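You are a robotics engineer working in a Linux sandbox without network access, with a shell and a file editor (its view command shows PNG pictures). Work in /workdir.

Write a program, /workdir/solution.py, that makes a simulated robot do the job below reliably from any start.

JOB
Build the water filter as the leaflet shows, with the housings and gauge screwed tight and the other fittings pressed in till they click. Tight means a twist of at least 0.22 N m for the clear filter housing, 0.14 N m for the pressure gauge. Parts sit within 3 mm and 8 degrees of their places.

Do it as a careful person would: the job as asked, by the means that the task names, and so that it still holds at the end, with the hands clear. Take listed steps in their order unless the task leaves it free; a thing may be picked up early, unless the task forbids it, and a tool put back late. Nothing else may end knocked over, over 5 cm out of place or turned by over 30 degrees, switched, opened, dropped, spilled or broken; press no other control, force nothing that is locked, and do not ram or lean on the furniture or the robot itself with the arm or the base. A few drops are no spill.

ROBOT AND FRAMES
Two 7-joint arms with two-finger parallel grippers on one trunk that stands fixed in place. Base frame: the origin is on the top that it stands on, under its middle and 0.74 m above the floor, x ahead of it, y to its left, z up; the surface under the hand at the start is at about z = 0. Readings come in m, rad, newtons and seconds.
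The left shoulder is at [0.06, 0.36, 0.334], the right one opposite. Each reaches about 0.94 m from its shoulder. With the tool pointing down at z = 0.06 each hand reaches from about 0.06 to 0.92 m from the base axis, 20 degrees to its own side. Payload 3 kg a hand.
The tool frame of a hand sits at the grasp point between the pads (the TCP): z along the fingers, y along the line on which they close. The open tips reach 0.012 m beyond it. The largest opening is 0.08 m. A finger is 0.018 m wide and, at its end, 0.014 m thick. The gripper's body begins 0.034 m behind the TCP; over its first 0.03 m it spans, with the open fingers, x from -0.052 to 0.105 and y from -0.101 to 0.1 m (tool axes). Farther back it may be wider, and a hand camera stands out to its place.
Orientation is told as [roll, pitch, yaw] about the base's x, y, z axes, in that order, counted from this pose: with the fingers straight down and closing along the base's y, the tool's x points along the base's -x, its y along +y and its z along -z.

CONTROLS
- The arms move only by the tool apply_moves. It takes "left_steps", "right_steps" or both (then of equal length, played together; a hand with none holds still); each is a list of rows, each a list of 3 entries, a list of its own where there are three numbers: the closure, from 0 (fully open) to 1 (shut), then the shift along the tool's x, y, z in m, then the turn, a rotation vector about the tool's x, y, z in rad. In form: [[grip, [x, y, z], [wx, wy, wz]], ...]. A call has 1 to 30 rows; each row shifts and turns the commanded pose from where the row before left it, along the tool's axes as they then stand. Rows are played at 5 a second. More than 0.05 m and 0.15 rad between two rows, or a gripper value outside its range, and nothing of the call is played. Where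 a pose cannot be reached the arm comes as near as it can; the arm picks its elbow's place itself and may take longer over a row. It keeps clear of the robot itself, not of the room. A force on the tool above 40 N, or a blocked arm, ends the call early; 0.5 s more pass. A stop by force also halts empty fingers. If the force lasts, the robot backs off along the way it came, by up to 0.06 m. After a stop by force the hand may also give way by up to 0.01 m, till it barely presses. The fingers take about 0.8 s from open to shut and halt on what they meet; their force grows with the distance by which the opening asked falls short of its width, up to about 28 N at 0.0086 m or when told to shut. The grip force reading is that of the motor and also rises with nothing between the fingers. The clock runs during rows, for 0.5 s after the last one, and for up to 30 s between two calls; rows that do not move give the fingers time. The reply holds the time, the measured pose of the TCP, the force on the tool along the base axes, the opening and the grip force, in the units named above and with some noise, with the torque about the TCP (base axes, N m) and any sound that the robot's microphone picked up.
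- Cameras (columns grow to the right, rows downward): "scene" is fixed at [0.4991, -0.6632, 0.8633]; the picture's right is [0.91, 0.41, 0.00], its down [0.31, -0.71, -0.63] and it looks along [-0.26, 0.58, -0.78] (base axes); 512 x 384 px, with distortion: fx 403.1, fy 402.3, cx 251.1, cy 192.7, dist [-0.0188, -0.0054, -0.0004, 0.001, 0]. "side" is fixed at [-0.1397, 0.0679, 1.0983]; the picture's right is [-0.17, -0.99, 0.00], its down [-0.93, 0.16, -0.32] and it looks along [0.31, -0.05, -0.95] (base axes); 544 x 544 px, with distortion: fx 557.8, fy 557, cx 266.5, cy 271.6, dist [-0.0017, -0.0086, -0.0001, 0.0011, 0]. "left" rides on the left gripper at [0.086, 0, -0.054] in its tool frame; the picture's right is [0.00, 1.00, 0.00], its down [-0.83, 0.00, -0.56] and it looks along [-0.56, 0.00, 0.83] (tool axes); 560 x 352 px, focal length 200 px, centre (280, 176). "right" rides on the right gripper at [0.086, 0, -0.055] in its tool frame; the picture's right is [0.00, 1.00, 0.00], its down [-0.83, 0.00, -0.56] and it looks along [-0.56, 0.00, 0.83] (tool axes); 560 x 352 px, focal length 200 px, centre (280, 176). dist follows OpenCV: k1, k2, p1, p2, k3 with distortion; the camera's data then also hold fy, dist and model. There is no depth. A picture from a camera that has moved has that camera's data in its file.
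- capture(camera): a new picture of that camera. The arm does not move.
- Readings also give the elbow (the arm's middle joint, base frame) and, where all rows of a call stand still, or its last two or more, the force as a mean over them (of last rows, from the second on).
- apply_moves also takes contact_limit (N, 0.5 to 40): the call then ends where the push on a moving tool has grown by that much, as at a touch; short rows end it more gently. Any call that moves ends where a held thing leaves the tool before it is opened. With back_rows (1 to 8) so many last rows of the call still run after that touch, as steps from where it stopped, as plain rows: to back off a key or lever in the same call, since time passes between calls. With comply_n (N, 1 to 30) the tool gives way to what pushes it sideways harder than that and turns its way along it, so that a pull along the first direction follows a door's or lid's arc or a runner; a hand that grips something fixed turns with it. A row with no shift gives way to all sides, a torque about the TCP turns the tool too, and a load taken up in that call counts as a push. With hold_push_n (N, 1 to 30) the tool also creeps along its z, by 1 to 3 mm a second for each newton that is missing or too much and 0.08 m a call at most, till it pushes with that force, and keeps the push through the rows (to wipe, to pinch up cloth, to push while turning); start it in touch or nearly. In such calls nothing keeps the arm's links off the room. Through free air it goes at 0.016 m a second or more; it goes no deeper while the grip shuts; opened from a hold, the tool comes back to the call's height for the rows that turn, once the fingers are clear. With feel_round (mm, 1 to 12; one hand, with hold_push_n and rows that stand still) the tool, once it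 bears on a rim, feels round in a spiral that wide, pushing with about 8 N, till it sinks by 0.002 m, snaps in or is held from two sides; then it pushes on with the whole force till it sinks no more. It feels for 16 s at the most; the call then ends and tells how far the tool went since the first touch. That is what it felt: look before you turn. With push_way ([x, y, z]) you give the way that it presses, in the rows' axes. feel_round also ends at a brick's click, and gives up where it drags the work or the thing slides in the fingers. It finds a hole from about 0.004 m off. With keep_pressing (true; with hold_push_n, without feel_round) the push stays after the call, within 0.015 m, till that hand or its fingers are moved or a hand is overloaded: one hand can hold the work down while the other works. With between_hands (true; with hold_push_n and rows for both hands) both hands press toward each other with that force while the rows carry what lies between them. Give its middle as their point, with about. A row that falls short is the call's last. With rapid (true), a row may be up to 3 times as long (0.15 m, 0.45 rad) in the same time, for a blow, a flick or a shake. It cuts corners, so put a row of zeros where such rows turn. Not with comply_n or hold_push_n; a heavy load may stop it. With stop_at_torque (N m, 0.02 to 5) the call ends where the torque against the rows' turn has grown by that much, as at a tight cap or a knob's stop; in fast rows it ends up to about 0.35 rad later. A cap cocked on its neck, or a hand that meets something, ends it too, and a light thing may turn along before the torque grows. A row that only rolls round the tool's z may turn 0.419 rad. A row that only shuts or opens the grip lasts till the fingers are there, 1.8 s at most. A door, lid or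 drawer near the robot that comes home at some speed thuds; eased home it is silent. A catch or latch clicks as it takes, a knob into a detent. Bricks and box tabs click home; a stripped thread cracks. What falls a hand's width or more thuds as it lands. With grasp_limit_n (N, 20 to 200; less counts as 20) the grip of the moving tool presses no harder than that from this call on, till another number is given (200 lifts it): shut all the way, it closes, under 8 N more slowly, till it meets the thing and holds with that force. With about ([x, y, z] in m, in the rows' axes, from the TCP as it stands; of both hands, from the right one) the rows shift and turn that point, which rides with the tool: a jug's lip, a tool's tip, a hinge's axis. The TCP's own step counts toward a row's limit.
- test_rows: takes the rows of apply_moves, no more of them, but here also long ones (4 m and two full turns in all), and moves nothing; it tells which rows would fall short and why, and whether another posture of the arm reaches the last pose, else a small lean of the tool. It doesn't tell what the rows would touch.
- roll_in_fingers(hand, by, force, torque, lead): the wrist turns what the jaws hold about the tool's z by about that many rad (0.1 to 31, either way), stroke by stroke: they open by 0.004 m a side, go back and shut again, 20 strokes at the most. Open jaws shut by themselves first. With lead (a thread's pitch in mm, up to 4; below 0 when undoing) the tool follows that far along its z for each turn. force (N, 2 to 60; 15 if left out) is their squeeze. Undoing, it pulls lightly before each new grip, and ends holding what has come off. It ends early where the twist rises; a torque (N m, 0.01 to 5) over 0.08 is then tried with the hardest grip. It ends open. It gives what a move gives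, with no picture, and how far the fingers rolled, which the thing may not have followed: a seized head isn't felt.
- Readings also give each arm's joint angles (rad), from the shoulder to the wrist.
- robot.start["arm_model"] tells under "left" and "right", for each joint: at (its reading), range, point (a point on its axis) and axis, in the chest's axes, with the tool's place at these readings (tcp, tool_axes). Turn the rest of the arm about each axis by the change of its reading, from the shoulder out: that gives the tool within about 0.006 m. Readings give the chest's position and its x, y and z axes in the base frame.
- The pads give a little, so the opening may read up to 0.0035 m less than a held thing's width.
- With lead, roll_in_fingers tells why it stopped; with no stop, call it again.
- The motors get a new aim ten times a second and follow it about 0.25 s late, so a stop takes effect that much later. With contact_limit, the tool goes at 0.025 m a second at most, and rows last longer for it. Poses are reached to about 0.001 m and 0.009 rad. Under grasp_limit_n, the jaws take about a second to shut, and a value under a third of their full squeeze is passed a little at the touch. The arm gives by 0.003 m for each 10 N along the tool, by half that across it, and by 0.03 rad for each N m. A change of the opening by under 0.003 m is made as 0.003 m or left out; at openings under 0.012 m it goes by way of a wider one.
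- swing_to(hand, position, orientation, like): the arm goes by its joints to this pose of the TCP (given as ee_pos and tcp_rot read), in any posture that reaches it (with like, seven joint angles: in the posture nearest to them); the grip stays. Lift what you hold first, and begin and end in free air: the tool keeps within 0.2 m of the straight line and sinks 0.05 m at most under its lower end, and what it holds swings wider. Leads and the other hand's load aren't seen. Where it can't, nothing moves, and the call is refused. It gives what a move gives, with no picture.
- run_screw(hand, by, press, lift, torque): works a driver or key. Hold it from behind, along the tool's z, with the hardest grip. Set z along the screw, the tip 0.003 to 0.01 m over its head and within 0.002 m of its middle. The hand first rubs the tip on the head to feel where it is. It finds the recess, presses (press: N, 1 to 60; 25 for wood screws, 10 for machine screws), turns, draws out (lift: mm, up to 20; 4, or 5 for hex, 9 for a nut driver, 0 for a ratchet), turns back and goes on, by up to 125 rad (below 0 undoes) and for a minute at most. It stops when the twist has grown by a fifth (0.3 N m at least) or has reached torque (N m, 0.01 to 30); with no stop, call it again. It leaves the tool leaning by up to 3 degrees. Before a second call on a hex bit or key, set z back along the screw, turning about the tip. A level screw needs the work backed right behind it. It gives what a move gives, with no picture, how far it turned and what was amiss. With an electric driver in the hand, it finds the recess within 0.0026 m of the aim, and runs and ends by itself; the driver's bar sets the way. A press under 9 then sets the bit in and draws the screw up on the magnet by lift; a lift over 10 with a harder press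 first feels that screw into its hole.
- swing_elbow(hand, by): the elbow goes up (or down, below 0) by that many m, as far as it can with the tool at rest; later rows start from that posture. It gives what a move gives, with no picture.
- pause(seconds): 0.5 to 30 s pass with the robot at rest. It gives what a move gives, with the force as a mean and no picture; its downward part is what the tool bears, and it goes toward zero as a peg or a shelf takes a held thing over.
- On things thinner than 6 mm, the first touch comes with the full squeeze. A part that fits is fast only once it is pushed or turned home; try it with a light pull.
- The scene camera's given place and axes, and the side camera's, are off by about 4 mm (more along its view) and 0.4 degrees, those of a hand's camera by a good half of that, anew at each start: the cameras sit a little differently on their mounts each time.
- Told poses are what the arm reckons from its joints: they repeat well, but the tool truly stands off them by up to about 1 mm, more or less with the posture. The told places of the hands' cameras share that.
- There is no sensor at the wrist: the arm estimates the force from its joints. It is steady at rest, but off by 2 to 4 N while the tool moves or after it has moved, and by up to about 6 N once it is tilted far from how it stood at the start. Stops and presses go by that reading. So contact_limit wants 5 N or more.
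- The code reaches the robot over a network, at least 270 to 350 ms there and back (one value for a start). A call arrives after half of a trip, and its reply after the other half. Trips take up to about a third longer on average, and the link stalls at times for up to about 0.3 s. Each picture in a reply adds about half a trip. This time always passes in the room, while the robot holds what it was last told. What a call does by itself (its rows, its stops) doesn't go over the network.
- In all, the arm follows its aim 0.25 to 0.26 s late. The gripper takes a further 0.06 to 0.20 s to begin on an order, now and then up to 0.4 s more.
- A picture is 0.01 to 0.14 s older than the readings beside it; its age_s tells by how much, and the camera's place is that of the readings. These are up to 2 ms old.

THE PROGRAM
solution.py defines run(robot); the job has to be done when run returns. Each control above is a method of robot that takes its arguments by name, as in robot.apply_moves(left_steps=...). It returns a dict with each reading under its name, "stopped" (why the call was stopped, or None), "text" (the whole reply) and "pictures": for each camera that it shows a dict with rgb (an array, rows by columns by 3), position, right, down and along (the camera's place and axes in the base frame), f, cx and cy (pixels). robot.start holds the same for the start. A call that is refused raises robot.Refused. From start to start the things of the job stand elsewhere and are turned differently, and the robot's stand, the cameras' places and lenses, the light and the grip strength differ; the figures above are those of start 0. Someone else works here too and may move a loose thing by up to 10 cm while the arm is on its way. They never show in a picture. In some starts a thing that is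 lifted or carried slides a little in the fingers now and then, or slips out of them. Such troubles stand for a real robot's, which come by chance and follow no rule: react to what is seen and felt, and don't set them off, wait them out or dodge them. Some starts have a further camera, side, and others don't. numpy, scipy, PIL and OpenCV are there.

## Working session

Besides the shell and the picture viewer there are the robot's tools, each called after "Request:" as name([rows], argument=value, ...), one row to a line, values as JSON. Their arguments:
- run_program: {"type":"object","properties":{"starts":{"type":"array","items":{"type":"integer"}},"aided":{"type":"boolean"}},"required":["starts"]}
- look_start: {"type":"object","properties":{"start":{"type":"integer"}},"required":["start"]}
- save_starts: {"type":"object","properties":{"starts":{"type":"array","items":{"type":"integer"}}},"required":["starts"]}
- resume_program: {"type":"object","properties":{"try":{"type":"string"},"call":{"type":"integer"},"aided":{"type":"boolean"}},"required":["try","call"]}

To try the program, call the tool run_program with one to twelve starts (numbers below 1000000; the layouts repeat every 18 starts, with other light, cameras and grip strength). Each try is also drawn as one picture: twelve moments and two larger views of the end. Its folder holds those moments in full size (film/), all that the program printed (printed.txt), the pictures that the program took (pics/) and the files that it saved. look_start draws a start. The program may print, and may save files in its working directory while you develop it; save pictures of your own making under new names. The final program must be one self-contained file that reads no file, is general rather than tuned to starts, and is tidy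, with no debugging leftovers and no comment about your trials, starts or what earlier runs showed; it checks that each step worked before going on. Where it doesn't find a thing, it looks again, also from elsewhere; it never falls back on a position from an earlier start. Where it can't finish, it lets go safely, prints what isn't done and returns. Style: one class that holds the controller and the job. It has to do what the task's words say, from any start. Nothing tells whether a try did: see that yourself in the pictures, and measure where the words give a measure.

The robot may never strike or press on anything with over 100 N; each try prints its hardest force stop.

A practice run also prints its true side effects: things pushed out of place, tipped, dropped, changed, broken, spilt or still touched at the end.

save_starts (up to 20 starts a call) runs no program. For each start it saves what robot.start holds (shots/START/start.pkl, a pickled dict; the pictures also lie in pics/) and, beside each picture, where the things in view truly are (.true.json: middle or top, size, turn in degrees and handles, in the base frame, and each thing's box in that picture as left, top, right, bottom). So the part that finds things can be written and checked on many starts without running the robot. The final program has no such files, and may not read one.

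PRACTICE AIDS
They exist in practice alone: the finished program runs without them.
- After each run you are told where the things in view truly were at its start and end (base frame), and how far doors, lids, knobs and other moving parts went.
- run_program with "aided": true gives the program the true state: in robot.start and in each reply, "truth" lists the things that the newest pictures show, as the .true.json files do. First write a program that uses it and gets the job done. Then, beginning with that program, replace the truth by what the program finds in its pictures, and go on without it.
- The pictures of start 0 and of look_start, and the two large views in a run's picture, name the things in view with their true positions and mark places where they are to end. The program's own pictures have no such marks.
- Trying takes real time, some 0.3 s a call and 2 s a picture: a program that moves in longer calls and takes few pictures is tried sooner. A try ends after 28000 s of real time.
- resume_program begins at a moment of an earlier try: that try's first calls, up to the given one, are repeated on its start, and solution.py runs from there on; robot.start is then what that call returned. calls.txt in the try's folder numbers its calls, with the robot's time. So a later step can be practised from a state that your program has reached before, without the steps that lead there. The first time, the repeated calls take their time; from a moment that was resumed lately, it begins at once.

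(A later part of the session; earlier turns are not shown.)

```bash
cd /workdir; sed -n 1,420p src/60_builder.py
```

```text
# ---------------------------------------------------------------- the job

# Heights on the base, in mm, at which a part enters its place, at which the hand leaves it, and at which it ends.
HEIGHTS = {"ring": (55, 55, 34), **{colour: (56, 37, 37) for colour in COLLARS}, "housing": (129, 45.4, 38),
           "elbow": (47.7, 35.7, 35.7), "gauge": (45.5, 40, 36.3), "stopper": (45.5, 35, 35),
           "knob": (52.5, 40.5, 40.5), "spout": (53.5, 35.5, 35.5)}
LEAFLET_ORDER = ([("ring", place) for place in COLLARS.values()] + list(COLLARS.items())
                 + [("housing", place) for place in COLLARS.values()] + list(PORTS.items()))
PUSH_FITS = ("elbow", "stopper", "knob", "spout")
TIGHT_TWIST = {"housing": 0.22, "gauge": 0.14}
PROOF_TURN = {"housing": 0.04, "gauge": 0.055}
THREAD_RUN = 3 * 2 * math.pi
GREY_BOARD_PARTS = ("housing", "ring", "stopper", "elbow")
SEARCH_ORDER = ("blue board", "grey board", "leaflet", *["housing"] * 3, *["ring"] * 3, "green", "black", "cream",
                "stopper", "knob", "gauge", "elbow", "spout")
# Eye, heading and dip of the left camera for the first look round; the right one mirrors them.
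SURVEY = (((0.30, 0.02, 0.31), -20, 80), ((0.30, 0.12, 0.29), -90, 70), ((0.33, 0.20, 0.33), 0, 85),
          ((0.29, 0.34, 0.33), 0, 80), ((0.42, 0.47, 0.33), 0, 85), ((0.40, 0.52, 0.33), -80, 75))
TABLE = ((0.12, -0.6), (0.66, 0.62))
TABLE_SPOTS = [np.array([x, y, 0.03]) for x in (0.22, 0.46) for y in (-0.5, -0.25, 0, 0.25, 0.5)]
ARM_STIFFNESS = 3000
THINNEST = 0.0008
PECKS = [0.75 * MM * math.sqrt(k + 1) * level(2.4 * k) for k in range(1, 21)]


def closure_for(opening):
    return round(float(np.clip(1 - opening / 0.08, 0, 1)), 3)


class FilterBuilder:
    """Builds the water filter. Whatever goes amiss raises a RuntimeError, and the step is planned anew."""

    def __init__(self, robot):
        self.robot, self.state, self.clicks, self.tries_in_hand = robot, robot.start, 0, 0
        self.dice = np.random.default_rng(0)
        self.hitches = (RuntimeError, ValueError, ArithmeticError, cv2.error, robot.Refused)
        chest = frame(self.state["chest position"], np.transpose(self.state["chest axes"]))
        self.arms = [Record(name=name, side=side, chain=make_chain(self.state["arm_model"][name], chest), failures=[],
                            mount=Record(error=np.eye(4), doubt=8), closure=0.0, stance=None, part=None, jammed=False)
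                     for name, side in (("left", 1), ("right", -1))]
        for arm, other in (self.arms, self.arms[::-1]):
            arm.aim, arm.other, arm.idle_twin = self.tool(arm), other, arm_thing(other.chain, PARKED)
        self.things, self.missing, self.found_last = [make_thing("robot", np.eye(4))], [], None
        self.base, self.walls = None, make_thing("walls", frame((0.63, 0.63, 0)))
        self.steps = [Record(kind=kind, place=place, part=None, run=0.0, stops=0, done=False)
                      for kind, place in LEAFLET_ORDER]

    # ........................................................... readings

    def read(self, arm, name):
        return np.array(self.state[f"{arm.name}_{name}"], float)

    def tool(self, arm):
        return frame(self.read(arm, "ee_pos"), Rotation.from_euler("xyz", self.read(arm, "tcp_rot")).as_matrix() @ DOWN)

    def bearing(self, arm):
        return self.read(arm, "contact_force")[2]

    def note(self, arm, reply, may_stop=False):
        """Takes in the reply to a move and keeps the commanded pose in step. Tells whether the move was stopped."""
        before, self.state = self.tool(arm), reply
        heard = [line for line in reply["text"].splitlines() if line.startswith("heard")]
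        self.clicks += any("snap" in line or "click" in line for line in heard)
        tool, short = self.tool(arm), "out of reach" in reply["text"]
        arm.jammed = short and not arm.jammed
        if reply["stopped"] or short:
            arm.aim = tool
        elif pose_gap(before, tool)[0] > 0.02 and length(self.read(arm, "contact_force")) < 6:
            arm.aim = halfway(arm.aim, tool)
        if arm.part and self.read(arm, "opening") < 0.15 * arm.grip.width:
            part, arm.part = arm.part, None
            part.pose = frame(tool[:3, 3] * (1, 1, 0))
            self.missing.append(part)
            raise RuntimeError(f"the {part.kind} slipped out of the fingers")
        if short or reply["stopped"] and not may_stop:
            raise self.failure(arm, "the arm did not get through")
        return bool(reply["stopped"])

    def failure(self, arm, why):
        """The error to raise where a stance has not worked; later plans avoid that stance."""
        arm.failures += [arm.stance.tool] if arm.stance else []
        return RuntimeError(why)

    # ............................................................. motion

    def play(self, arm, poses, **options):
        """Moves through poses and openings of the fingers, one a row. Tells whether one of the options stopped it."""
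        for first in range(0, len(poses), 30):
            rows = []
            for pose in poses[first:first + 30]:
                if np.ndim(pose) == 0:
                    arm.closure, pose = closure_for(pose), arm.aim
                change = inverse(arm.aim) @ pose
                shift, spin = change[:3, 3].round(4), turn_vector(change).round(3)
                arm.aim = arm.aim @ frame(shift, turn(spin))
                rows.append([arm.closure, shift.tolist(), spin.tolist()])
            reply = self.robot.apply_moves(**{f"{arm.name}_steps": rows}, **options)
            if self.note(arm, reply, may_stop=bool(set(options) - {"rapid"})):
                return True
        return False

    def glide(self, arm, goal, step=0.045, **options):
        return self.play(arm, between(arm.aim, goal, step), **options)

    def lower(self, arm, goal, height, left=np.inf):
        """Comes straight down to the goal from a height, unless it is stopped twice with as much left. Gives that."""
        top = shifted(goal, height * Z)
        clear = shifted(arm.aim, max(0, top[2, 3] - arm.aim[2, 3]) * Z)
        poses = between(arm.aim, clear) + between(clear, top) + between(top, goal, 0.003 if height < 0.04 else 0.004)
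        while self.play(arm, poses, contact_limit=8) and arm.aim[2, 3] - goal[2, 3] < left - 0.001:
            left, poses = arm.aim[2, 3] - goal[2, 3], between(arm.aim, goal, 0.003)
            if left < 0.001:
                break
        return self.tool(arm)[2, 3] - goal[2, 3]

    def relax(self, arm):
        """Takes the push off whatever the hand bears on."""
        if self.bearing(arm) > 7:
            self.glide(arm, shifted(arm.aim, (self.bearing(arm) - 2) / ARM_STIFFNESS * Z))

    def set_fingers(self, arm, opening):
        if closure_for(opening) != arm.closure or self.read(arm, "opening") < opening - 0.003:
            self.play(arm, [opening])
        return float(self.read(arm, "opening"))

    def swing(self, arm, rung):
        """Goes by the joints to a pose and posture, or by rows along the same way."""
        start = self.read(arm, "joint angles")
        if length(start - rung.posture) > 0.2:
            try:
                reply = self.robot.swing_to(hand=arm.name, position=rung.tool[:3, 3].tolist(),
                                            orientation=roll_pitch_yaw(rung.tool[:3, :3] @ DOWN),
                                            like=rung.posture.tolist())
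                arm.aim = rung.tool
                return self.note(arm, reply)
            except self.robot.Refused:
                pass
        tools = [arm.aim, *joint_frames(arm.chain, joint_line(start, rung.posture, 0.08))[1:-1, 7], rung.tool]
        return self.play(arm, [pose for a, b in zip(tools, tools[1:]) for pose in between(a, b)])

    def travel(self, stance, alone=True):
        """Takes a hand over everything to somewhere straight above a stance, with the other arm out of the way."""
        arm = stance.arm
        if alone:
            self.park(arm.other)
        if arm.closure == 1 and not arm.part:
            self.set_fingers(arm, self.read(arm, "opening") + 0.012)
        if arm.jammed:
            away = min((arm.aim[:3, 3] - each.chain.shoulder for each in self.arms), key=length)
            self.glide(arm, shifted(arm.aim, 0.015 * level(azimuth_of(away)) + 0.005 * Z))
        opening = self.read(arm, "opening") if arm.part else stance.opening
        arm.stance, points = stance, [HAND_POINTS, finger_points(opening)]
        if arm.part:
            points.append(local(arm.grip.pose, probes(arm.part.kind).hull))
        start = Record(tool=arm.aim, posture=self.read(arm, "joint angles"))
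        idle = arm_thing(arm.other.chain, self.read(arm.other, "joint angles"))
        way = plan_way(self.scene(), arm.chain, start, stance, np.vstack(points), idle, self.dice)
        if way.cost == np.inf:
            raise self.failure(arm, "there is no free way for the arm")
        if way.rungs[0].tool[2, 3] > arm.aim[2, 3]:
            self.glide(arm, way.rungs[0].tool)
        if not arm.part:
            self.set_fingers(arm, opening)
        for rung in way.rungs[1:]:
            self.swing(arm, rung)

    def park(self, arm):
        if length(self.read(arm, "joint angles") - PARKED) > 0.25:
            tool = joint_frames(arm.chain, PARKED)[0, 7]
            self.travel(Record(arm=arm, tool=tool, posture=PARKED, opening=0.08 * (1 - arm.closure)), alone=False)
            self.sink_to(arm, tool)

    def sink_to(self, arm, tool):
        """Comes down through free air to a pose, if that lies much lower. Tells whether it did."""
        higher = arm.aim[2, 3] > tool[2, 3] + 0.01
        if higher:
            self.glide(arm, tool)
        return higher

    # ............................................................. seeing

    def others(self, *things):
        return [other for other in self.things if all(other is not thing for thing in things)]

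    def scene(self, *without, arms=None, thorough=False):
        things = self.others(*without) + [self.walls]
        return Record(arms=arms or [arm for arm in self.arms if not arm.part], things=things, thorough=thorough,
                      maps=relief(things + [make_thing("berth", np.eye(4))]))

    def snapshot(self, arm):
        picture = self.robot.capture(camera=arm.name)["pictures"][arm.name]
        return picture, arm.mount, self.tool(arm), float(self.read(arm, "opening"))

    def look(self, arm):
        return read_view(*self.snapshot(arm))

    def survey(self, again):
        """Looks over the whole table with both cameras, finds how they sit on the hands, and finds the things."""
        shots = []
        for arm in self.arms:
            self.glide(arm, frame((*arm.aim[:2, 3], 0.37), DOWN))
            self.glide(arm, frame((0.38, 0.05 + 0.35 * arm.side, 0.34), DOWN))
        for arm, (eye, heading, dip) in itertools.product(self.arms, SURVEY):
            eye = np.multiply(eye, (1, arm.side, 1)) + bool(again) * self.dice.uniform(0, 0.02, 3)
            self.glide(arm, lookout(eye, heading * arm.side, dip))
            shots.append(self.snapshot(arm))
        views, mounts = [read_view(*shot) for shot in shots], [arm.mount for arm in self.arms]
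        self.things, self.missing = self.things[:1], []
        base = search("base", views, (0.1, -0.3), (0.6, 0.3), self.things, self.dice)
        if not base or base.score < 0.45:
            raise RuntimeError("the base is not to be seen")
        refine([(view, base) for view in views], (6, 5, 4, 3, 2, 2, 1.5, 1), mounts)
        refine([pad_sighting(view) for view in views], (3, 2, 1.5, 1, 1, 0.7), mounts)
        for mount in mounts:
            mount.doubt = 3
        views.clear()
        views += [read_view(*shot) for shot in shots]
        self.things.append(settle("base", base.pose[None], views, self.things, self.dice))
        left = 0.4 + table_edge(views[3:6], np.array([0.55, 0.4, 0]), Y, 0.35)
        self.walls.pose = frame((0.45 + table_edge(views[3:6], np.array([0.45, left - 0.17, 0]), X, 0.15), left, 0))
        for kind in SEARCH_ORDER:
            self.find_first(kind, views, again)
        self.base = self.things[1]

    def find_first(self, kind, views, again):
        """Finds a thing in the survey's views: a part round its own board first, then anywhere."""
        tray = "grey board" if kind in GREY_BOARD_PARTS else "blue board"
        boards = [thing.pose for thing in self.things if thing.kind == tray and kind not in FURNITURE]
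        areas = [(board[:2, 3] - 0.2, board[:2, 3] + 0.2) for board in boards] + [TABLE]
        hints, best = likely_poses(kind, self.things, self.dice), Record(score=0)
        for tries, area in zip((6, 12), areas):
            found = best.score < 0.8 and search(kind, views, *area, self.things, self.dice, hints, tries)
            best = found if found and found.score > best.score else best
        if best.score > 0.75 - 0.1 * again * (kind in FURNITURE):
            self.things.append(best)
            best.pose = best.pose if kind in FURNITURE else at_rest(kind, best.pose, self.things)
        elif kind in FURNITURE:
            raise RuntimeError(f"the {kind} is not to be seen")
        else:
            self.missing.append(best if best.score else make_thing(kind, boards[0]))

    def lose(self, thing):
        """The error to raise where a thing is not where it was; it is looked for before anything else is done."""
        self.things = self.others(thing)
        self.missing.append(thing)
        if self.step_of(thing):
            self.step_of(thing).part = None
        return RuntimeError(f"the {thing.kind} is not where it was")

    def look_round(self, place, count, dips=(56, 78), distance=0.28):
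        """Views of a place on the table from several sides."""
        stances, views = lookouts(self.scene(), place, dips, distance), []
        for _ in range(count * bool(stances)):
            arm = stances[0].arm
            now = self.read(arm, "joint angles")
            best = min(stances, key=lambda stance: stance.cost + 0.5 * length(stance.posture - now))
            self.travel(best)
            self.sink_to(arm, best.tool)
            views.append(self.look(arm))
            for stance in stances:
                stance.cost += 6 * math.exp(-(2.15 * length(stance.eye - best.eye) / distance) ** 2)
        return views

    def find_holder(self, thing, views, hints):
        """The base or a board at its old pose or near one of the hints, judged with whatever sits on it."""
        was, found = thing.pose, []
        screens = [other for other in self.things if not self.step_of(other)]
        for pose in (settle(thing.kind, np.array(hints), views, screens, self.dice).pose, was):
            self.move_to(thing, pose)
            found.append(refit(thing.kind, pose, views, leeway((0.005, 0.005, 0), 0.03 * Z), self.things, WIDE_SPREADS))
        best = max(found, key=lambda seen: seen.fit)
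        return Record(pose=best.pose, score=best.fit / 0.6)

    def find_part(self, kind, views, place, hints):
        """A part as the views show it round a place, or None. A doubtful find gets a closer look."""
        corner, others = self.walls.pose[:3, 3], self.things + [self.walls]
        area = np.clip([place - 0.2, place + 0.2], corner - TABLE_SIZE, corner)
        found = search(kind, views, *area, others, self.dice, hints + lying_poses(kind, views, *area, others))
        close = 0.55 < found.score < 0.9 and self.look_round(middle_of(found), 3, distance=0.14 + found.shape.reach)
        if close:
            views, area = close, (middle_of(found) - 0.05, middle_of(found) + 0.05)
            found = search(kind, views, *area, others, self.dice, [found.pose])
        return Record(pose=right_way_round(found, views), score=found.score)

    def find_again(self, thing):
        """Looks for a thing round where it was, then farther and farther away."""
        was, views, best = np.append(middle_of(thing)[:2], 0.03), [], Record(score=0)
        for count, place in enumerate([was] + sorted(TABLE_SPOTS, key=lambda spot: length(spot - was))):
            views += self.look_round(place, 2 if count else 3)
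            moves = self.dice.normal(0, (0.07, 0.07, 0.3), (300, 3)) * self.dice.random((300, 1))
            hints = [shifted(turned(thing.pose, turn(spin * Z), was), (x, y, 0)) for x, y, spin in [(0, 0, 0), *moves]]
            if views:
                found = (self.find_holder(thing, views, hints) if thing.kind in FURNITURE
                         else self.find_part(thing.kind, views, place, hints))
                best = found if found.score > best.score else best
            if best.score > 0.72 - 0.012 * count:
                self.missing, self.found_last = [other for other in self.missing if other is not thing], thing
                self.things.append(thing)
                self.move_to(thing, best.pose)
                self.check_neighbours(views[-3:], thing, middle_of(thing))
                return
        raise LookupError(f"the {thing.kind} is nowhere to be seen")

    def check_neighbours(self, views, target, place):
        """Makes sure that the loose parts round a place still are where they were, as far as they can be seen."""
        gone = []
        for thing in self.others(target):
            if thing.kind in HOLDS and not self.step_of(thing) and length((middle_of(thing) - place)[:2]) < 0.2:
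                screens = self.others(thing) + [arm.part for arm in self.arms if arm.part]
                hull = carry(thing.pose, probes(thing.kind).hull)
                clear = [view for view in views if in_sight(view, hull, screens).mean() > 0.7]
                if clear and refit(thing.kind, thing.pose, clear, leeway(0.002, 0.03), screens, (2, 1)).score < 0.4:
                    seen = refit_near(thing.kind, thing.pose, clear, RESTING_PLAY, screens)
                    self.move_to(thing, seen.pose)
                    gone += [self.lose(thing)] if seen.score < 0.7 else []
        if gone:
            raise gone[0]

    # ........................................................ bookkeeping

    def step_of(self, part):
        return next((step for step in self.steps if step.part is part), None)

    def loose_parts(self, *kinds):
        return [thing for thing in self.things if thing.kind in kinds and not self.step_of(thing)]

    def seat(self, step, stage):
        """The pose of a step's part as it enters (0), as the hand leaves it (1) or at its end (2), or in between."""
        height = np.interp(stage, (0, 1, 2), HEIGHTS[step.kind])
        return self.base.pose @ frame(np.array([*step.place, height]) * MM, turn((step.kind == "elbow") * math.pi * Z))

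    def seated_pose(self, step):
        return self.seat(step, 1 + step.run / THREAD_RUN if step.kind in TIGHT_TWIST else 2)

    def move_to(self, thing, pose):
        """Notes a thing's new pose; the parts that sit on the base go with it."""
        thing.pose = pose if thing.kind in FURNITURE else at_rest(thing.kind, pose, self.things)
        for step in self.steps:
            if step.part:
                step.part.pose = self.seated_pose(step)

    def track(self, thing, view):
        """Fits the base, or a board's sockets, to a close view. Gives the motion by which its pose was put right."""
        kind = f"{thing.kind} sockets" if thing.kind in SOCKETS else thing.kind
        screens = self.others(thing) + [arm.part for arm in self.arms if arm.part]
        flat = frame(thing.pose[:3, 3] * (1, 1, 0), thing.pose[:3, :3])
        play = leeway((0.003, 0.003, 0.0005), (0.02 if thing is self.base else 0.003) * Z)
        seen = refit_near(kind, flat, [view], play, screens, WIDE_SPREADS)
        if seen.shown < 135 if thing is self.base else seen.shown < 40 or 0.25 < seen.fit < 0.6:
            return np.eye(4)
        if seen.fit < 0.4:
            raise self.lose(thing)
        change = seen.pose @ inverse(thing.pose)
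        self.move_to(thing, seen.pose)
        return change

    # ........................................................... handling

    def approach(self, part, stance):
        """Brings the open fingers down round a part, as the camera shows it on the way. Gives the tool's goal."""
        arm, offset = stance.arm, inverse(part.pose) @ stance.tool
        self.travel(stance)
        views = [self.look(arm)]
        self.check_neighbours(views, part, middle_of(part))
        top = carry(part.pose, probes(part.kind).hull)[:, 2].max()
        hover = top + 0.012 - carry(stance.tool, FINGER_POINTS)[:, 2].min()
        for closer in (True, False):
            if self.step_of(part):
                self.track(self.base, views[-1])
            seen = refit_near(part.kind, part.pose, views, RESTING_PLAY, self.others(part))
            if seen.score < (0.5 if part is self.found_last or self.step_of(part) else 0.75):
                arm.failures += [stance.tool] * (part is self.found_last)
                raise self.lose(part)
            self.move_to(part, right_way_round(seen, views))
            tool = part.pose @ offset
            if np.any(np.greater(pose_gap(tool, stance.tool), (0.007, 0.15))):
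                raise RuntimeError(f"the {part.kind} has moved a little")
            if not (closer and self.sink_to(arm, shifted(tool, hover * Z))):
                break
            views.append(self.look(arm))
        if self.lower(arm, tool, arm.aim[2, 3] - tool[2, 3] - 0.003) > 0.003:
            self.glide(arm, shifted(tool, hover * Z))
            self.lose(part)
            raise self.failure(arm, f"the fingers met something beside the {part.kind}")
        self.relax(arm)
        return tool

    def close_on(self, part, stance):
        width = self.set_fingers(stance.arm, 0)
        if not max(stance.grip.width - 0.005, THINNEST) < width < stance.grip.width + 0.003:
            self.set_fingers(stance.arm, stance.opening)
            self.lose(part)
            raise self.failure(stance.arm, f"the fingers did not get the {part.kind}")

    def take(self, part, stance):
        arm = stance.arm
        tool = self.approach(part, stance)
        self.close_on(part, stance)
        pose = stance.grip.pose if part.kind in ROUND else halfway(stance.grip.pose, inverse(part.pose) @ tool)
        pose = pose @ frame(local(tool, self.read(arm, "ee_pos")) * (1, 0, 1))
        steady = abs(part.pose[2, 2]) > 0.9999 and part.kind != "ring"
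        down = -(pose if part.kind == "spout" else tool)[2, :3]
        arm.grip = Record(**vars(stance.grip), first=pose, down=down, wobble=0.01 if steady else 0.03)
        arm.part, arm.grip.pose, self.things = part, pose, self.others(part)
        self.glide(arm, shifted(arm.aim, 0.024 * Z), 0.008)

    def line_up(self, stance, holder):
        """Holds the part just over where it goes, as the camera shows both. Gives the part's pose there."""
        arm, part, goal = stance.arm, stance.arm.part, stance.part
        self.travel(stance)
        for closer in (True, False):
            view = self.look(arm)
            part.pose = refit_held(part.kind, arm.grip, view, self.dice).pose
            arm.grip.pose = inverse(part.pose) @ view.tool
            if holder:
                goal = self.track(holder, view) @ goal
            if closer:
                self.check_neighbours([view], part, goal[:3, 3])
```

```bash
cd /workdir; sed -n 420,860p src/60_builder.py
```

```text
                self.check_neighbours([view], part, goal[:3, 3])
            tool = goal @ arm.grip.pose
            if np.any(np.greater(pose_gap(tool, stance.tool), (0.008, 0.1))):
                raise RuntimeError(f"the {part.kind} needs another stance")
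            if not (closer and self.sink_to(arm, shifted(tool, (stance.depth + 0.014) * Z))):
                break
        return goal

    def feel_for_hole(self, arm, tool, force):
        """Lets a short part slide round on the rim till it sinks in. Gives the tool's goal below that place."""
        self.relax(arm)
        self.play(arm, [arm.aim] * 5, hold_push_n=force, feel_round=4, push_way=(-arm.aim[2, :3]).tolist())
        arm.aim = shifted(self.tool(arm), -max(0, self.bearing(arm) - 3) / ARM_STIFFNESS * Z)
        return frame((*arm.aim[:2, 3], tool[2, 3]), tool[:3, :3])

    def peck_for_hole(self, arm, tool, slack):
        """Tries places round about with a long part, lifting it in between. Gives the tool's goal where it sinks in.

        First a look tells whether the part is in already and has only slid down in the fingers.
        """
        view, kind = self.look(arm), arm.part.kind
        held, left = view.tool @ inverse(arm.grip.pose), view.tool[2, 3] - tool[2, 3]
        stuck, sunk = (refit(kind, shifted(held, -drop * Z), [view], leeway(0.001, 0.02), self.things)
                       for drop in (0, left - slack + 0.003))
        if left < 0.035 and sunk.score > stuck.score + 0.08:
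            return shifted(tool, (held[2, 3] - sunk.pose[2, 3]) * Z)
        for aside in PECKS:
            left = self.lower(arm, shifted(tool, aside), left + 0.003, left)
            if left < slack:
                return shifted(tool, aside)
        return tool

    def insert(self, arm, tool, depth, click):
        """Lowers the held part into its place and tells whether that worked; if not, it is drawn out again.

        A part that is to click is pressed home. Where no click is heard, a light pull shows whether it is fast.
        """
        def left():
            return self.tool(arm)[2, 3] - tool[2, 3]

        clicks, slack = self.clicks, 0.0065 if click else min(0.004, 0.55 * depth)
        if self.lower(arm, tool, depth + 0.007) > slack and depth:
            if arm.grip.pose[2, 3] > 0.055:
                tool = self.peck_for_hole(arm, tool, slack)
            if left() > slack:
                tool = self.feel_for_hole(arm, tool, 26 if click else 9)
        if click and self.clicks == clicks and left() < slack:
            self.relax(arm)
            self.glide(arm, shifted(tool, -0.013 * Z), 0.001, contact_limit=27)
        self.relax(arm)
        if self.clicks > clicks if click else -0.005 < left() < slack or not depth:
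            return True
        fast = click and left() < 0.002 and self.glide(arm, shifted(arm.aim, 0.007 * Z), 0.001, contact_limit=9)
        if not fast:
            self.glide(arm, shifted(tool, max(depth + 0.01, left() + 0.005) * Z), 0.006)
        return fast

    def put(self, stance, step):
        """Sets the held part down at a stance; if that is its seat, makes sure how it sits there."""
        arm, part = stance.arm, stance.arm.part
        holders = [thing for thing in self.things if thing.kind in ("base", *SOCKETS)]
        holder = min(holders, key=lambda thing: room_round([thing], stance.part[None, :3, 3], 0.1)[0])
        holder = holder if stance.depth or stance.final else None
        goal, click = self.line_up(stance, holder), stance.final and part.kind in PUSH_FITS
        if not self.insert(arm, goal @ arm.grip.pose, stance.depth, click):
            if holder and holder is not self.base:
                self.lose(holder)
            arm.grip.wobble = min(3.5 * arm.grip.wobble, 0.15)
            raise self.failure(arm, f"the {part.kind} did not go in")
        part.pose = self.seated_pose(step) if stance.final else self.tool(arm) @ inverse(arm.grip.pose)
        if click:
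            step.part, step.done = part, True
        self.let_go(arm, stance.opening)
        if part.kind == "ring" and self.set_fingers(arm, 0) > THINNEST:
            arm.part, self.things = part, self.others(part)
            raise self.failure(arm, "the ring clings to the fingers")
        if stance.final and not click:
            self.check_seat(arm, part, step)

    def set_down_here(self, arm):
        """Lowers the held part till it bears on whatever is below, and lets go."""
        self.lower(arm, shifted(arm.aim, -arm.aim[2, 3] * Z), arm.aim[2, 3])
        self.relax(arm)
        arm.part.pose = self.tool(arm) @ inverse(arm.grip.pose)
        arm.failures.append(arm.aim)
        self.let_go(arm, arm.grip.width + 0.016)

    def let_go(self, arm, opening):
        self.things.append(arm.part)
        arm.part, back = None, arm.aim @ frame(-arm.grip.back * Z)
        self.play(arm, [opening, *between(arm.aim, back, 0.014), *between(back, shifted(back, 0.04 * Z), 0.014)])

    def check_seat(self, arm, part, step):
        """Looks how a part sits in its place."""
        view = self.look(arm)
        self.track(self.base, view)
        seat, others = self.seated_pose(step), self.others(part)
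        if part.kind == "ring":
            down, hung = refit_ring(seat, [view], others)
            if abs(down.score - hung.score) < 0.2:
                down, hung = refit_ring(seat, [view] + self.look_round(seat[:3, 3], 1, (50,)), others)
            seen = hung if hung.score > down.score else down
        else:
            seen = refit(part.kind, seat, [view], leeway(0.001, 0.02), others)
        part.pose = seen.pose
        if (seen.match if part.kind == "ring" else seen.fit) < 0.45:
            raise self.lose(part)

    def come_to_poke(self, stance):
        self.travel(stance)
        self.sink_to(stance.arm, shifted(stance.tool, 0.03 * Z))

    def push_ring_down(self, ring, step):
        """Presses the high side of a ring off the top of its collar with the fingertips."""
        outward = -level(azimuth_of(ring.pose[:3, 2] * ring.pose[2, 2]))
        stance = plan_poke(self.scene(ring, thorough=True), self.seat(step, 2)[:3, 3] + 0.025 * (outward + Z), outward)
        if not stance:
            raise RuntimeError("there is no room to press the ring down")
        arm = stance.arm
        self.come_to_poke(stance)
        tool = self.track(self.base, self.look(arm)) @ stance.tool
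        self.glide(arm, shifted(tool, 0.003 * Z))
        self.glide(arm, shifted(tool, -0.013 * Z), 0.0015, contact_limit=24)
        self.glide(arm, shifted(tool, 0.05 * Z), 0.02)
        self.check_seat(arm, ring, step)

    def nudge(self, part, limit):
        """Pushes a part a little with the fingertips to where it is easier to take, if that costs under the limit."""
        push = plan_push(self.scene(part, thorough=True), part, self.dice)
        if push.cost < limit:
            arm, error = push.arm, RuntimeError(f"there is no room to push the {part.kind}")
            self.come_to_poke(push)
            if self.lower(arm, push.tool, 0.03) < 0.002:
                self.glide(arm, shifted(arm.aim, push.shift), 0.004, contact_limit=12)
                part.pose, error = push.result, self.lose(part)
            back = shifted(arm.aim, -0.012 * unit(push.shift))
            self.play(arm, between(arm.aim, back) + between(back, shifted(back, 0.05 * Z), 0.02))
            arm.failures.append(push.tool)
            raise error

    def turned_since(self, arm, posture):
        """The angle by which the hand has turned clockwise since the arm had a posture."""
        tools = joint_frames(arm.chain, joint_line(posture, self.read(arm, "joint angles"), 0.3))[:, 7]
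        return -np.sum(wrap(np.diff(np.arctan2(tools[:, 1, 1], tools[:, 0, 1]))))

    def turn_on(self, step, stroke):
        """Turns a gripped part by one stroke. If it stops on the way, lets go and gives the twist that it stood."""
        arm, axis, start = stroke.arm, step.part.pose[:3, 3], self.read(stroke.arm, "joint angles")
        lead = (HEIGHTS[step.kind][1] - HEIGHTS[step.kind][2]) * MM / THREAD_RUN
        pose, stopped = shifted(self.tool(arm), -0.001 * Z), False
        try:
            free = min(stroke.sweep, THREAD_RUN - 0.5 - step.run)
            if free > 0.1:
                poses = helix(pose, axis, -free, lead * free, stroke.pace)
                stopped, pose = self.play(arm, poses, stop_at_torque=0.8, rapid=stroke.rapid), arm.aim
            rest = stroke.sweep - self.turned_since(arm, start)
            if rest > 0.1:
                stopped = self.play(arm, helix(pose, axis, -rest, lead * rest, 0.06), stop_at_torque=0.5)
        finally:
            step.run += self.turned_since(arm, start)
            self.move_to(step.part, step.part.pose)
        if not stopped:
            return 0
        self.play(arm, [turned(arm.aim, turn(-PROOF_TURN[step.kind] * Z), axis)] * 3)
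        twist = self.read(arm, "moment")[2]
        self.set_fingers(arm, stroke.opening)
        return twist - self.read(arm, "moment")[2]

    def screw(self, step):
        """Turns a housing or the gauge down its thread, stroke by stroke, till the twist shows that it is tight."""
        part = step.part
        for thorough, dearest, enough in ((False, 0, 30), (True, 0, np.inf), (True, 1.5, np.inf)):
            stroke = plan_stroke(self.scene(part, thorough=thorough), part.kind, self.seat(step, 2), dearest)
            if stroke.cost < enough:
                break
        if stroke.cost == np.inf:
            raise RuntimeError(f"there is no room to turn the {part.kind}")
        arm, stroke.tool = stroke.arm, part.pose @ inverse(self.seat(step, 2)) @ stroke.tool
        stroke.rapid, stroke.pace = (True, 0.3) if stroke.tool[2, 2] < -0.99 else (False, 0.135)
        self.approach(part, stroke)
        start = self.read(arm, "joint angles")
        for _ in range(3 + int((max(THREAD_RUN - step.run, 0) + 3) / stroke.sweep)):
            self.close_on(part, stroke)
            if self.turn_on(step, stroke) > TIGHT_TWIST[part.kind] + 0.15:
                step.stops += 1
                step.done = step.run > 0.95 * THREAD_RUN or step.stops == 3
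                break
            sink = arm.aim[2, 3] - (part.pose @ stroke.grip.pose)[2, 3]
            lifted = shifted(arm.aim, 0.003 * Z)
            back = helix(lifted, part.pose[:3, 3], self.turned_since(arm, start), sink, stroke.pace)
            self.play(arm, [stroke.opening, lifted, *back, *[shifted(back[-1], -0.003 * Z)] * 2, 0], rapid=stroke.rapid)
        if not step.done:
            self.lose(part)
            raise self.failure(arm, f"the {part.kind} does not get tight at the end of its thread")

    # ............................................................ the job

    def plan(self, part, goal, depth, detour, thorough):
        for arm in self.arms:
            if arm.part is part:
                held = {(arm.name, HELD): Record(arm=arm, grip=arm.grip, number=HELD, cost=0)}
                return plan_move(self.scene(arms=[arm], thorough=thorough), part, goal, depth, detour + 3, held)
        return plan_move(self.scene(part, thorough=thorough), part, goal, depth, detour)

    def clearing_move(self, part):
        """The move that puts aside the neighbour which is most in the hand's way at a part, if one is."""
        def ease(*without):
            return hardship(self.scene(part, *without, thorough=True), part)

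        def blame(thing):
            return ease(*(other for other in near if other is not thing)) - ease(thing)

        near = [thing for thing in self.loose_parts(*HOLDS) if 0 < length(middle_of(thing) - middle_of(part)) < 0.25]
        moves = (self.plan(thing, None, 0, 0, False) for thing in sorted(near, key=blame)[::-1][:2] if blame(thing) > -8)
        return next((move for move in moves if move.cost < 20), None) if ease(*near) < ease() - 8 else None

    def choose_move(self, step, detour):
        """The easiest next move of a fitting part toward a step's seat, or failing that to somewhere else."""
        seat, depth = self.seat(step, 1), (HEIGHTS[step.kind][0] - HEIGHTS[step.kind][1]) * MM
        held = [arm.part for arm in self.arms if arm.part]
        goals = [(seat, False, 12), (seat, True, np.inf)] + [(shifted(seat, 0.005 * Z), True, np.inf)] * (not depth)
        for goal, thorough, enough in goals * (self.tries_in_hand < 6) + [(None, True, np.inf)]:
            best = min((self.plan(part, goal if part.kind == step.kind else None, depth, detour, thorough)
                        for part in held or self.loose_parts(step.kind)), key=lambda move: move.cost)
            if best.cost < enough:
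                break
        if not held and (best.cost == np.inf or best.take.cost > 25):
            if best.part is not self.found_last:
                raise self.lose(best.part)
            clearing = self.clearing_move(best.part)
            if clearing:
                return clearing
            rescue = plan_rescue(self.scene(best.part, thorough=True), best.part, self.dice)
            best = rescue if rescue.cost < best.cost else best
            self.nudge(best.part, best.cost - 5)
        if held and (best.cost == np.inf or self.tries_in_hand > 8):
            self.set_down_here(next(arm for arm in self.arms if arm.part))
            raise self.lose(held[0])
        if best.cost == np.inf:
            raise LookupError(f"there is no way to get the {step.kind} to its place")
        return best

    def advance(self, step, attempt):
        """Does the next thing that a step needs."""
        if not self.base:
            self.survey(attempt)
        while self.missing:
            self.find_again(self.missing[0])
        middle = carry(self.seat(step, 2), SHAPES[step.kind].middle)
        part = min(self.loose_parts(step.kind), key=lambda part: length(middle_of(part) - middle), default=None)
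        off = middle_of(part) - middle if part else np.ones(3)
        thread = (HEIGHTS[step.kind][1] - HEIGHTS[step.kind][2]) * MM * (step.kind in TIGHT_TWIST)
        if step.part:
            self.screw(step)
        elif length(off - np.clip(off[2], 0, thread) * Z) < 0.003 and step.kind not in PUSH_FITS:
            if thread and abs(off[2] - thread * (1 - step.run / THREAD_RUN)) > 0.0025:
                step.run = THREAD_RUN * np.clip(0.85 - off[2] / thread, 0, 0.85)
            step.part, step.done, part.pose = part, not thread, self.seated_pose(step)
        elif length(off[:2]) < 0.007 and step.kind == "ring":
            self.push_ring_down(part, step)
        else:
            self.tries_in_hand = self.tries_in_hand + 1 if any(arm.part for arm in self.arms) else 0
            step.run, move = 0.0, self.choose_move(step, 2 + 2 * attempt)
            if not move.take.arm.part:
                self.take(move.part, move.take)
            self.put(move.put, step)

    def complete(self, step):
        hitch = None
        for attempt in range(30):
            try:
                self.advance(step, attempt)
            except self.hitches as error:
                hitch = error
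            if step.done:
                return
        raise LookupError(hitch or f"the {step.kind} does not get to its place")

    def stand_clear(self, arm):
        """Sets down whatever a hand still holds and takes the arm away."""
        for attempt in range(4):
            try:
                if arm.part:
                    move = self.plan(arm.part, None, 0, 0, True)
                    if move.cost < np.inf and attempt < 2:
                        self.put(move.put, None)
                    else:
                        self.set_down_here(arm)
                return self.park(arm)
            except self.hitches as error:
                print(f"The {arm.name} arm is not clear yet: {error}.")

    def run(self):
        try:
            for step in self.steps:
                self.complete(step)
        except LookupError as reason:
            print(f"Not done: {', '.join(step.kind for step in self.steps if not step.done)} ({reason}).")
        for arm in self.arms:
            self.stand_clear(arm)


def run(robot):
    FilterBuilder(robot).run()
```

```bash
cd /workdir; cat tools/pics.py; cat tools/crop.py; ls runs/029_start208/pics | head -60; sed -n 45,72p runs/029_start208/calls.txt | cut -c1-160; cat src/36_track.py; cat src/90_dev.py
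```

```text
"""pics.py RUN call[:x0,y0,x1,y1] ... : montage of a run's pictures by my call numbers"""
import sys; from replay import *; from data import mont
d,R=replies(sys.argv[1]); ims=[]
for a in sys.argv[2:]:
    n,_,box=a.partition(':'); im=list(dec(R[int(n)][2])['pictures'].values())[0]['rgb']
    if box: x0,y0,x1,y1=map(int,box.split(',')); im=im[y0:y1,x0:x1]
    im=np.clip(im*(245/np.percentile(im,99.5)),0,255).astype(np.uint8); k=560/im.shape[1]
    ims.append(cv2.putText(cv2.resize(im,None,fx=k,fy=k,interpolation=cv2.INTER_CUBIC),n,(4,16),0,.6,(255,0,255),2))
mont(ims,'/tmp/p.png',2 if len(ims)<5 else 3)
"""crop.py RUN x,y,z(mm) size_mm call... : crops round a 3-D point"""
import sys; from replay import *; from data import mont
d,R=replies(sys.argv[1]); P=np.array(eval(sys.argv[2]))/1000; S=float(sys.argv[3])/1000; ims=[]
for n in sys.argv[4:]:
    p=list(dec(R[int(n)][2])['pictures'].values())[0]; v=P-np.array(p['position']); z=v@p['along']
    u,w=p['cx']+p['f']*(v@p['right'])/z,p['cy']+p['f']*(v@p['down'])/z; k=360/(S*p['f']/z)
    im=cv2.warpAffine(p['rgb'],np.array([[k,0,180-k*u],[0,k,180-k*w]]),(360,360),flags=cv2.INTER_CUBIC)
    im=np.clip(im*(245/np.percentile(im,99.5)),0,255).astype(np.uint8); ims.append(cv2.putText(im,n,(4,16),0,.6,(255,0,255),2))
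mont(ims,'/tmp/p.png',min(len(ims),4 if len(ims)>6 or len(ims)==4 else 3))
000_left.json
000_left.png
000_right.json
000_right.png
000_scene.json
000_scene.png
000_side.json
000_side.png
007_left.json
007_left.png
010_left.json
010_left.png
012_left.json
012_left.png
015_left.json
015_left.png
017_left.json
017_left.png
020_left.json
020_left.png
022_right.json
022_right.png
025_right.json
025_right.png
027_right.json
027_right.png
030_right.json
030_right.png
032_right.json
032_right.png
035_right.json
035_right.png
041_right.json
041_right.png
043_right.json
043_right.png
051_right.json
051_right.png
053_right.json
053_right.png
059_right.json
059_right.png
067_left.json
067_left.png
069_left.json
069_left.png
072_left.json
072_left.png
077_left.json
077_left.png
082_left.json
082_left.png
089_left.json
089_left.png
093_left.json
093_left.png
100_left.json
100_left.png
105_left.json
105_left.png
45 91.3 s apply_moves
46 92.7 s apply_moves
47 93.0 s capture
48 94.8 s apply_moves
49 96.0 s apply_moves
50 97.2 s apply_moves
51 99.8 s swing_to
52 102.5 s swing_to
53 102.8 s capture
54 105.4 s swing_to
55 105.7 s capture
56 108.0 s swing_to
57 108.4 s capture
58 110.9 s apply_moves
59 115.0 s swing_to
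60 116.2 s apply_moves
61 116.5 s capture
62 117.8 s apply_moves
63 121.0 s apply_moves
64 122.4 s apply_moves
65 122.7 s capture
66 124.5 s apply_moves
67 125.6 s apply_moves
68 126.8 s apply_moves
69 128.1 s swing_to
70 129.3 s apply_moves
71 129.6 s capture
72 131.0 s apply_moves


WIDE_SPREADS = (5, 4, 3, 2, 1.5, 1, 1)
RESTING_PLAY = leeway((0.003, 0.003, 0.0003), 0.03)


def refit(kind, pose, views, play, screens=(), spreads=(3, 2.5, 2, 1.5, 1, 1)):
    """The thing as the views show it near a known pose, with a `score` of about 1 if it is there."""
    thing = make_thing(kind, pose, play, screens)
    refine([(view, thing) for view in views], spreads)
    thing.score = (rate_poses(kind, thing.pose[None], views)[0] + thing.fit) / CLEAR_SCORE.get(kind, 1.75)
    return thing


def refit_near(kind, pose, views, play, screens, spreads=(3, 2.5, 2, 1.5, 1, 1)):
    """As refit, but the thing may also have slid along by a centimetre or so, or elbow and spout have swung round."""
    starts = [pose]
    if kind == "elbow":
        starts += [turned(pose, turn(spin * Z), pose[:3, 3]) for spin in (-0.15, 0.15)]
        play = play + leeway(0, 0.17 * Z)
    seen = max((refit(kind, start, views, play, screens, spreads) for start in starts), key=lambda seen: seen.score)
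    if seen.score > 0.9:
        return seen
    slides = [shifted(pose, (x * MM, y * MM, 0)) for x, y in itertools.product(range(-12, 13), repeat=2)]
    swings = [seen.pose @ frame(0 * Z, turn((*lean, spin))) for spin in np.linspace(-0.4, 0.4, 33)
              for lean in itertools.product((-0.04, -0.02, 0, 0.02, 0.04), repeat=2) if kind == "spout"]
    guesses = np.array(slides + swings)
    moved = refit(kind, guesses[rate_poses(kind, guesses, views).argmax()], views, play, screens)
    return moved if moved.score > max(seen.score + 0.15, 0.7) else seen


def pinched_wall(tool):
    """Where the fingers hold a ring, for a pose of the tool in its frame."""
    return np.array([0, math.copysign(26.8, tool[1, 3]), 2]) * MM


def refit_held(kind, grip, view, dice):
    """A held part as its hand's camera shows it. It may have turned between the pads or, more likely, slid.

    It slides the way that was down at some time since it was taken. A ring may sag instead. The spout's
    distance from the camera is hard to see, so a change of that needs more evidence. Which way the elbow
    points shows only from above.
    """
    def oddity(poses):
        moves = ((poses @ np.append(local(pose, pivot), 1))[:, :3] - pivot) @ axes
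        turns = Rotation.from_matrix(poses[:, :3, :3] @ pose[:3, :3].T).as_rotvec() @ axes * (1, 1, kind not in ROUND)
        aside = moves[:, None] - (moves @ downs[:30].T).clip(0)[..., None] * downs[:30]
        still, slid = (np.log1p((sizes / spreads[:3]) ** 2) @ (depthwise, 1, 1) for sizes in (moves, aside))
        spun = np.log1p((turns / spreads[3:]) ** 2) @ (1, depthwise, 1)
        return 0.03 * (np.minimum(still, 2.3 + slid.min(1)) + spun)

    def fitted(guess):
        play = leeway(1.6 * spreads[:3], spreads[3:], axes)
        play[:3, 3:] = np.cross(play[3:, 3:].T, carry(guess, SHAPES[kind].middle) - pivot).T
        return refit(kind, guess, [view], play, (), (4, 3, 2.5, 2, 1.5, 1))

    pose, across, depthwise = view.tool @ inverse(grip.first), view.tool[:3, 1], 3 if kind == "spout" else 1
    pivot = carry(pose, pinched_wall(grip.first)) if kind == "ring" else view.tool[:3, 3]
    ahead = unit(np.cross(across, Z))
    axes = np.column_stack([ahead, across, np.cross(ahead, across)])
    spin = 0.015 + 0.15 * unit(camera_pose(view)[:3, 3] - pivot)[2] ** 2 if kind == "elbow" else 0.03
    spreads = np.array([0.0015, 0.0007, 0.0015, min(grip.wobble, 0.015), grip.wobble, spin])
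    x, _, z = view.tool[:3, :3] @ grip.down @ axes
    angles = math.atan2(x, -z) * dice.uniform(-1, 2, 400).clip(0, 1)
    downs = np.column_stack([np.sin(angles), 0 * angles, -np.cos(angles)])
    part, fingers = (points @ axes @ downs.T for points in
                     (carry(pose, probes(kind).hull), carry(view.tool, FINGER_POINTS)))
    steps = dice.standard_t(2, (900, 6)) * spreads * (1, 0, 1, 0, 1, kind not in ROUND) * (dice.random((900, 6)) < 0.7)
    steps[:, 2] = steps[:, 2].clip(None, 0.008)
    if kind == "ring":
        steps[500:, 3:] = dice.uniform(-1, 1, (400, 3)) * (0.9, 0.25, 0.15)
    else:
        steps[500:, :3] += downs * dice.uniform(0.004, np.clip(fingers.max(0) - part.min(0), 0.005, 0.035))[:, None]
    guesses = np.array([shifted(turned(pose, turn(axes @ step[3:]), pivot), axes @ step[:3]) for step in steps])
    merits = rate_poses(kind, guesses, [view]) - oddity(guesses)
    picks = [*np.argsort(-merits[:500])[[0, 3, 10]], *500 + np.argsort(-merits[500:])[[0, 5]]]
    swung = [turned(pose, turn(times * spin * Z), about) for times in (-1.5, -0.7, 0.7, 1.5)
             for about in (pivot, pose[:3, 3]) if kind == "elbow"]
    return max(map(fitted, [pose, view.tool @ inverse(grip.pose), *guesses[picks], *swung]),
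               key=lambda thing: thing.score - oddity(thing.pose[None])[0])


def refit_ring(seat, views, screens):
    """A ring round its collar as the views show it, once as down on its seat and once as hung up on one side.

    Its `match` tells how well it accounts for all the orange round the collar.
    """
    def fitted(pose, play):
        ring, expected = refit("ring", pose, views, play, screens), []
        line = carry(ring.pose, circle(26.8, 2, 120))
        for view, points in zip(views, zones):
            gaps = project(view, points)[:, None] - project(view, line[in_sight(view, line, screens)])
            gaps *= local(camera_pose(view), pose[:3, 3])[2] / view.focal / 0.002
            expected += list(np.exp(-np.sum(gaps ** 2, 2)).max(1, initial=0))
        ring.match = orange @ expected / math.sqrt((np.dot(expected, expected) + 1) * (orange @ orange + 5))
        ring.score = ring.match + ring.fit
        return ring

    zone = carry(seat, np.vstack([circle(r, z, 60) for r in range(23, 32, 2) for z in range(1, 22, 4)]))
    zones, middle = [zone[in_sight(view, zone)] for view in views], carry(seat, SHAPES["ring"].middle)
    orange = (TONE_TABLE["orange"] + TONE_TABLE["red"])[np.concatenate(list(map(tones_at, views, zones)))]
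    askew = [shifted(turned(seat, turn(0.28 * spin[:, 0]), middle), 0.0085 * Z) for spin in spins(12)]
    return (fitted(seat, leeway((0.001, 0.001, 0.0004), 0.01)),
            max((fitted(pose, leeway(0.001, 0.05)) for pose in askew), key=lambda ring: ring.score))


# ---- development hooks
import pickle as _pk, time as _tm, traceback as _tb, os as _os
np.set_printoptions(suppress=True, linewidth=220, precision=1)
_D = Record(log=None, truth=[], calls=0, replies=None, time=0, depth=0, b=None, t0=_tm.time())
_KNOWN = ('head pan', 'time', 'left_', 'right_', 'chest', 'left joints allow', 'right joints allow', 'stops so far')
def _log(*a):
    _D.log.write(f"{_D.calls:4d} {_D.time:6.1f} " + " ".join(map(str, a)) + "\n"); _D.log.flush()
def _mm(v): return "[" + " ".join(f"{x*1000:.1f}" for x in v) + "]"
def _true(kind, pose):
    name = {'grey board': 'grey parts', 'blue board': 'blue parts'}.get(kind[:10], kind); kind = kind.replace(' sockets', '')
    mid = carry(pose, SHAPES[kind].middle)
    c = [t for t in _D.truth if name in t['name']]
    if not c: return _mm(mid) + ' tilt%.1f' % (angle_between(pose[:3, 2], Z) / DEG)
    t = min(c, key=lambda t: length(t['centre'] - mid))
    return f"{_mm(mid)} err{_mm(mid - t['centre'])} tilt {angle_between(pose[:3,2],Z)/DEG:.1f}/{t['tilt']}" + (f" yaw {azimuth_of(pose[:3,0])/DEG:.1f}/{t['yaw']}" if kind not in ROUND else '')
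class _Rec:
    def __init__(s, robot):
        s._r = robot; s.start = robot.start; s.Refused = robot.Refused
        s._save('start', {}, robot.start)
    def _save(s, name, k, r):
        if _D.replies:
            if isinstance(r, dict): r = {**r, 'pictures': {c: {**p, 'rgb': cv2.imencode('.png', p['rgb'])[1]} for c, p in (r.get('pictures') or {}).items()}}
            _pk.dump((name, k, r), _D.replies); _D.replies.flush()
    def __getattr__(s, name):
        def call(**k):
            _D.calls += 1
            try: r = getattr(s._r, name)(**k)
            except s.Refused as e:
                s._save(name, k, str(e)); _log('REFUSED', name, str(e)[:150], k if name == 'swing_to' else ''); raise
            s._save(name, k, r)
            if name == 'capture': _D.truth = r.get('truth') or []; _log('  . capture', k['camera']); return r
            _D.time = r['time']; h = k.get('hand') or ('left' if 'left_steps' in k else 'right')
            arm = _D.b.arms[h == 'right']; T = frame(r[h + '_ee_pos'], Rotation.from_euler('xyz', r[h + '_tcp_rot']).as_matrix() @ DOWN)
            extra = [l[:150] for l in r['text'].split('\n') if not l.startswith(_KNOWN)]
            _log('  .', h[0], 'swing' if name == 'swing_to' else len(k[h + '_steps']), {a: b for a, b in k.items() if not isinstance(b, (list, str))} or '', _mm(T[:3, 3]), 'e' + _mm(T[:3, 3] - arm.aim[:3, 3]), _mm(turn_vector(T[:3, :3] @ arm.aim[:3, :3].T)),
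                 'F', r[h + '_contact_force'], 'Mz', r[h + '_moment'][2], 'op %.1f' % (r[h + '_opening'] * 1000), 'dq%.2f' % length(np.subtract(r[h + '_joint angles'], k['like'])) if 'like' in k else '', *(['!'] + extra if extra else []))
            return r
        return call
def _wrap(owner, name, before=None, after=None):
    f = owner[name] if isinstance(owner, dict) else getattr(owner, name)
    def g(*a, **k):
        if before: before(*a, **k)
        try: r = f(*a, **k)
        except Exception as e:
            if not getattr(e, 'told', 0): e.told = 1; _log('HITCH', type(e).__name__, e, '' if type(e) in (RuntimeError, LookupError) else _tb.format_exc())
            raise
        if after: after(r, *a, **k)
        return r
    owner.__setitem__(name, g) if isinstance(owner, dict) else setattr(owner, name, g)
def _st(s): return f"{s.arm.name} {_mm(s.tool[:3,3])} tilt{angle_between(s.tool[:3,2],-Z)/DEG:.0f} op{s.opening*1000:.0f} c{s.cost:.1f}" if hasattr(s, 'tool') else 'held'
import sys as _sys
_G = globals()
_wrap(_G, 'refit', after=lambda t, kind, pose, *a, **k: _sys._getframe(2).f_code.co_name not in ('fitted', '<genexpr>', 'refit_ring') and _log('    fit', _sys._getframe(2 + (_sys._getframe(2).f_code.co_name == 'refit_near')).f_code.co_name, kind, 's%.2f f%.2f' % (t.score, t.fit), 'd' + _mm(middle_of(t) - carry(pose, t.shape.middle)), _true(kind, t.pose)))
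_wrap(_G, 'refit_held', before=lambda kind, g, v, *a: _log('    prior', kind, _true(kind, v.tool @ inverse(g.first))), after=lambda t, kind, *a: _log('    held', kind, 's%.2f f%.2f' % (t.score, t.fit), _true(kind, t.pose)))
_wrap(_G, 'refit_ring', after=lambda r, *a: _log('    ringfit down %.2f hung %.2f m%.2f' % (r[0].score, r[1].score, max(r[0].match, r[1].match)), _true('ring', r[0].pose)))
_wrap(_G, 'search', after=lambda t, kind, *a, **k: _log('  search', kind, t and 's%.2f f%.2f ' % (t.score, t.fit) + _true(kind, t.pose)))
_wrap(_G, 'plan_way', after=lambda w, *a: _log('  way c%.1f' % w.cost, [round(r.tool[2, 3] * 1000) for r in getattr(w, 'rungs', [])]))
_wrap(_G, 'plan_stroke', after=lambda s, sc, kind, *p: _log('STROKE', kind, s.cost < 1e9 and _st(s) + ' sweep%.0f' % (s.sweep / DEG)))
_wrap(FilterBuilder, 'choose_move', after=lambda m, *a: _log('MOVE', m.part.kind, _st(m.take), '->', _st(m.put), 'final' * m.put.final, 'w%.0f z%.0f gc%.1f' % (m.put.grip.width * 1000, m.put.grip.pose[2,3] * 1000, m.put.grip.cost), 'cpu%.0f real%.0f' % (_tm.process_time(), _tm.time() - _D.t0)))
_wrap(FilterBuilder, 'advance', after=lambda r, b, step, n: step.done and _log('DONE', step.kind, 'run%.2f' % (step.run / 2 / math.pi) if step.run else ''))
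def _peek(b, arm, *names):
    b.robot.capture(camera=arm.name); _log('    TRUE', [(t['name'].split()[-1], _mm(t['centre']), t['yaw'], t['tilt']) for t in _D.truth if any(n in t['name'] for n in names) and length((t['centre'] - b.tool(arm)[:3, 3])[:2]) < (0.2 if 'base' in t['name'] else .07)])
_wrap(FilterBuilder, 'come_to_poke', before=lambda b, s: _log('MOVE poke', _st(s), *([_mm(s.shift), _mm(s.result[:3, 3])] if hasattr(s, 'shift') else [])))
_wrap(FilterBuilder, 'survey'); _wrap(FilterBuilder, 'park')
_wrap(FilterBuilder, 'turn_on', after=lambda r, b, step, s: r and _log('TWIST %.2f run%.2f' % (r, step.run / 2 / math.pi)))
def run(robot, record=True):
    _D.log = open('log.txt' if record else '/tmp/replay.txt', 'w'); _D.replies = record and open('replies.pkl', 'wb')
    _D.b = FilterBuilder(_Rec(robot))
    if 'DEV_SETUP' in _G: DEV_SETUP(_D.b)
    try: _D.b.run()
    except SystemExit: pass
    finally: _log('END', sum(s.done for s in _D.b.steps), 'cpu%.0f real%.0f' % (_tm.process_time(), _tm.time() - _D.t0))
```

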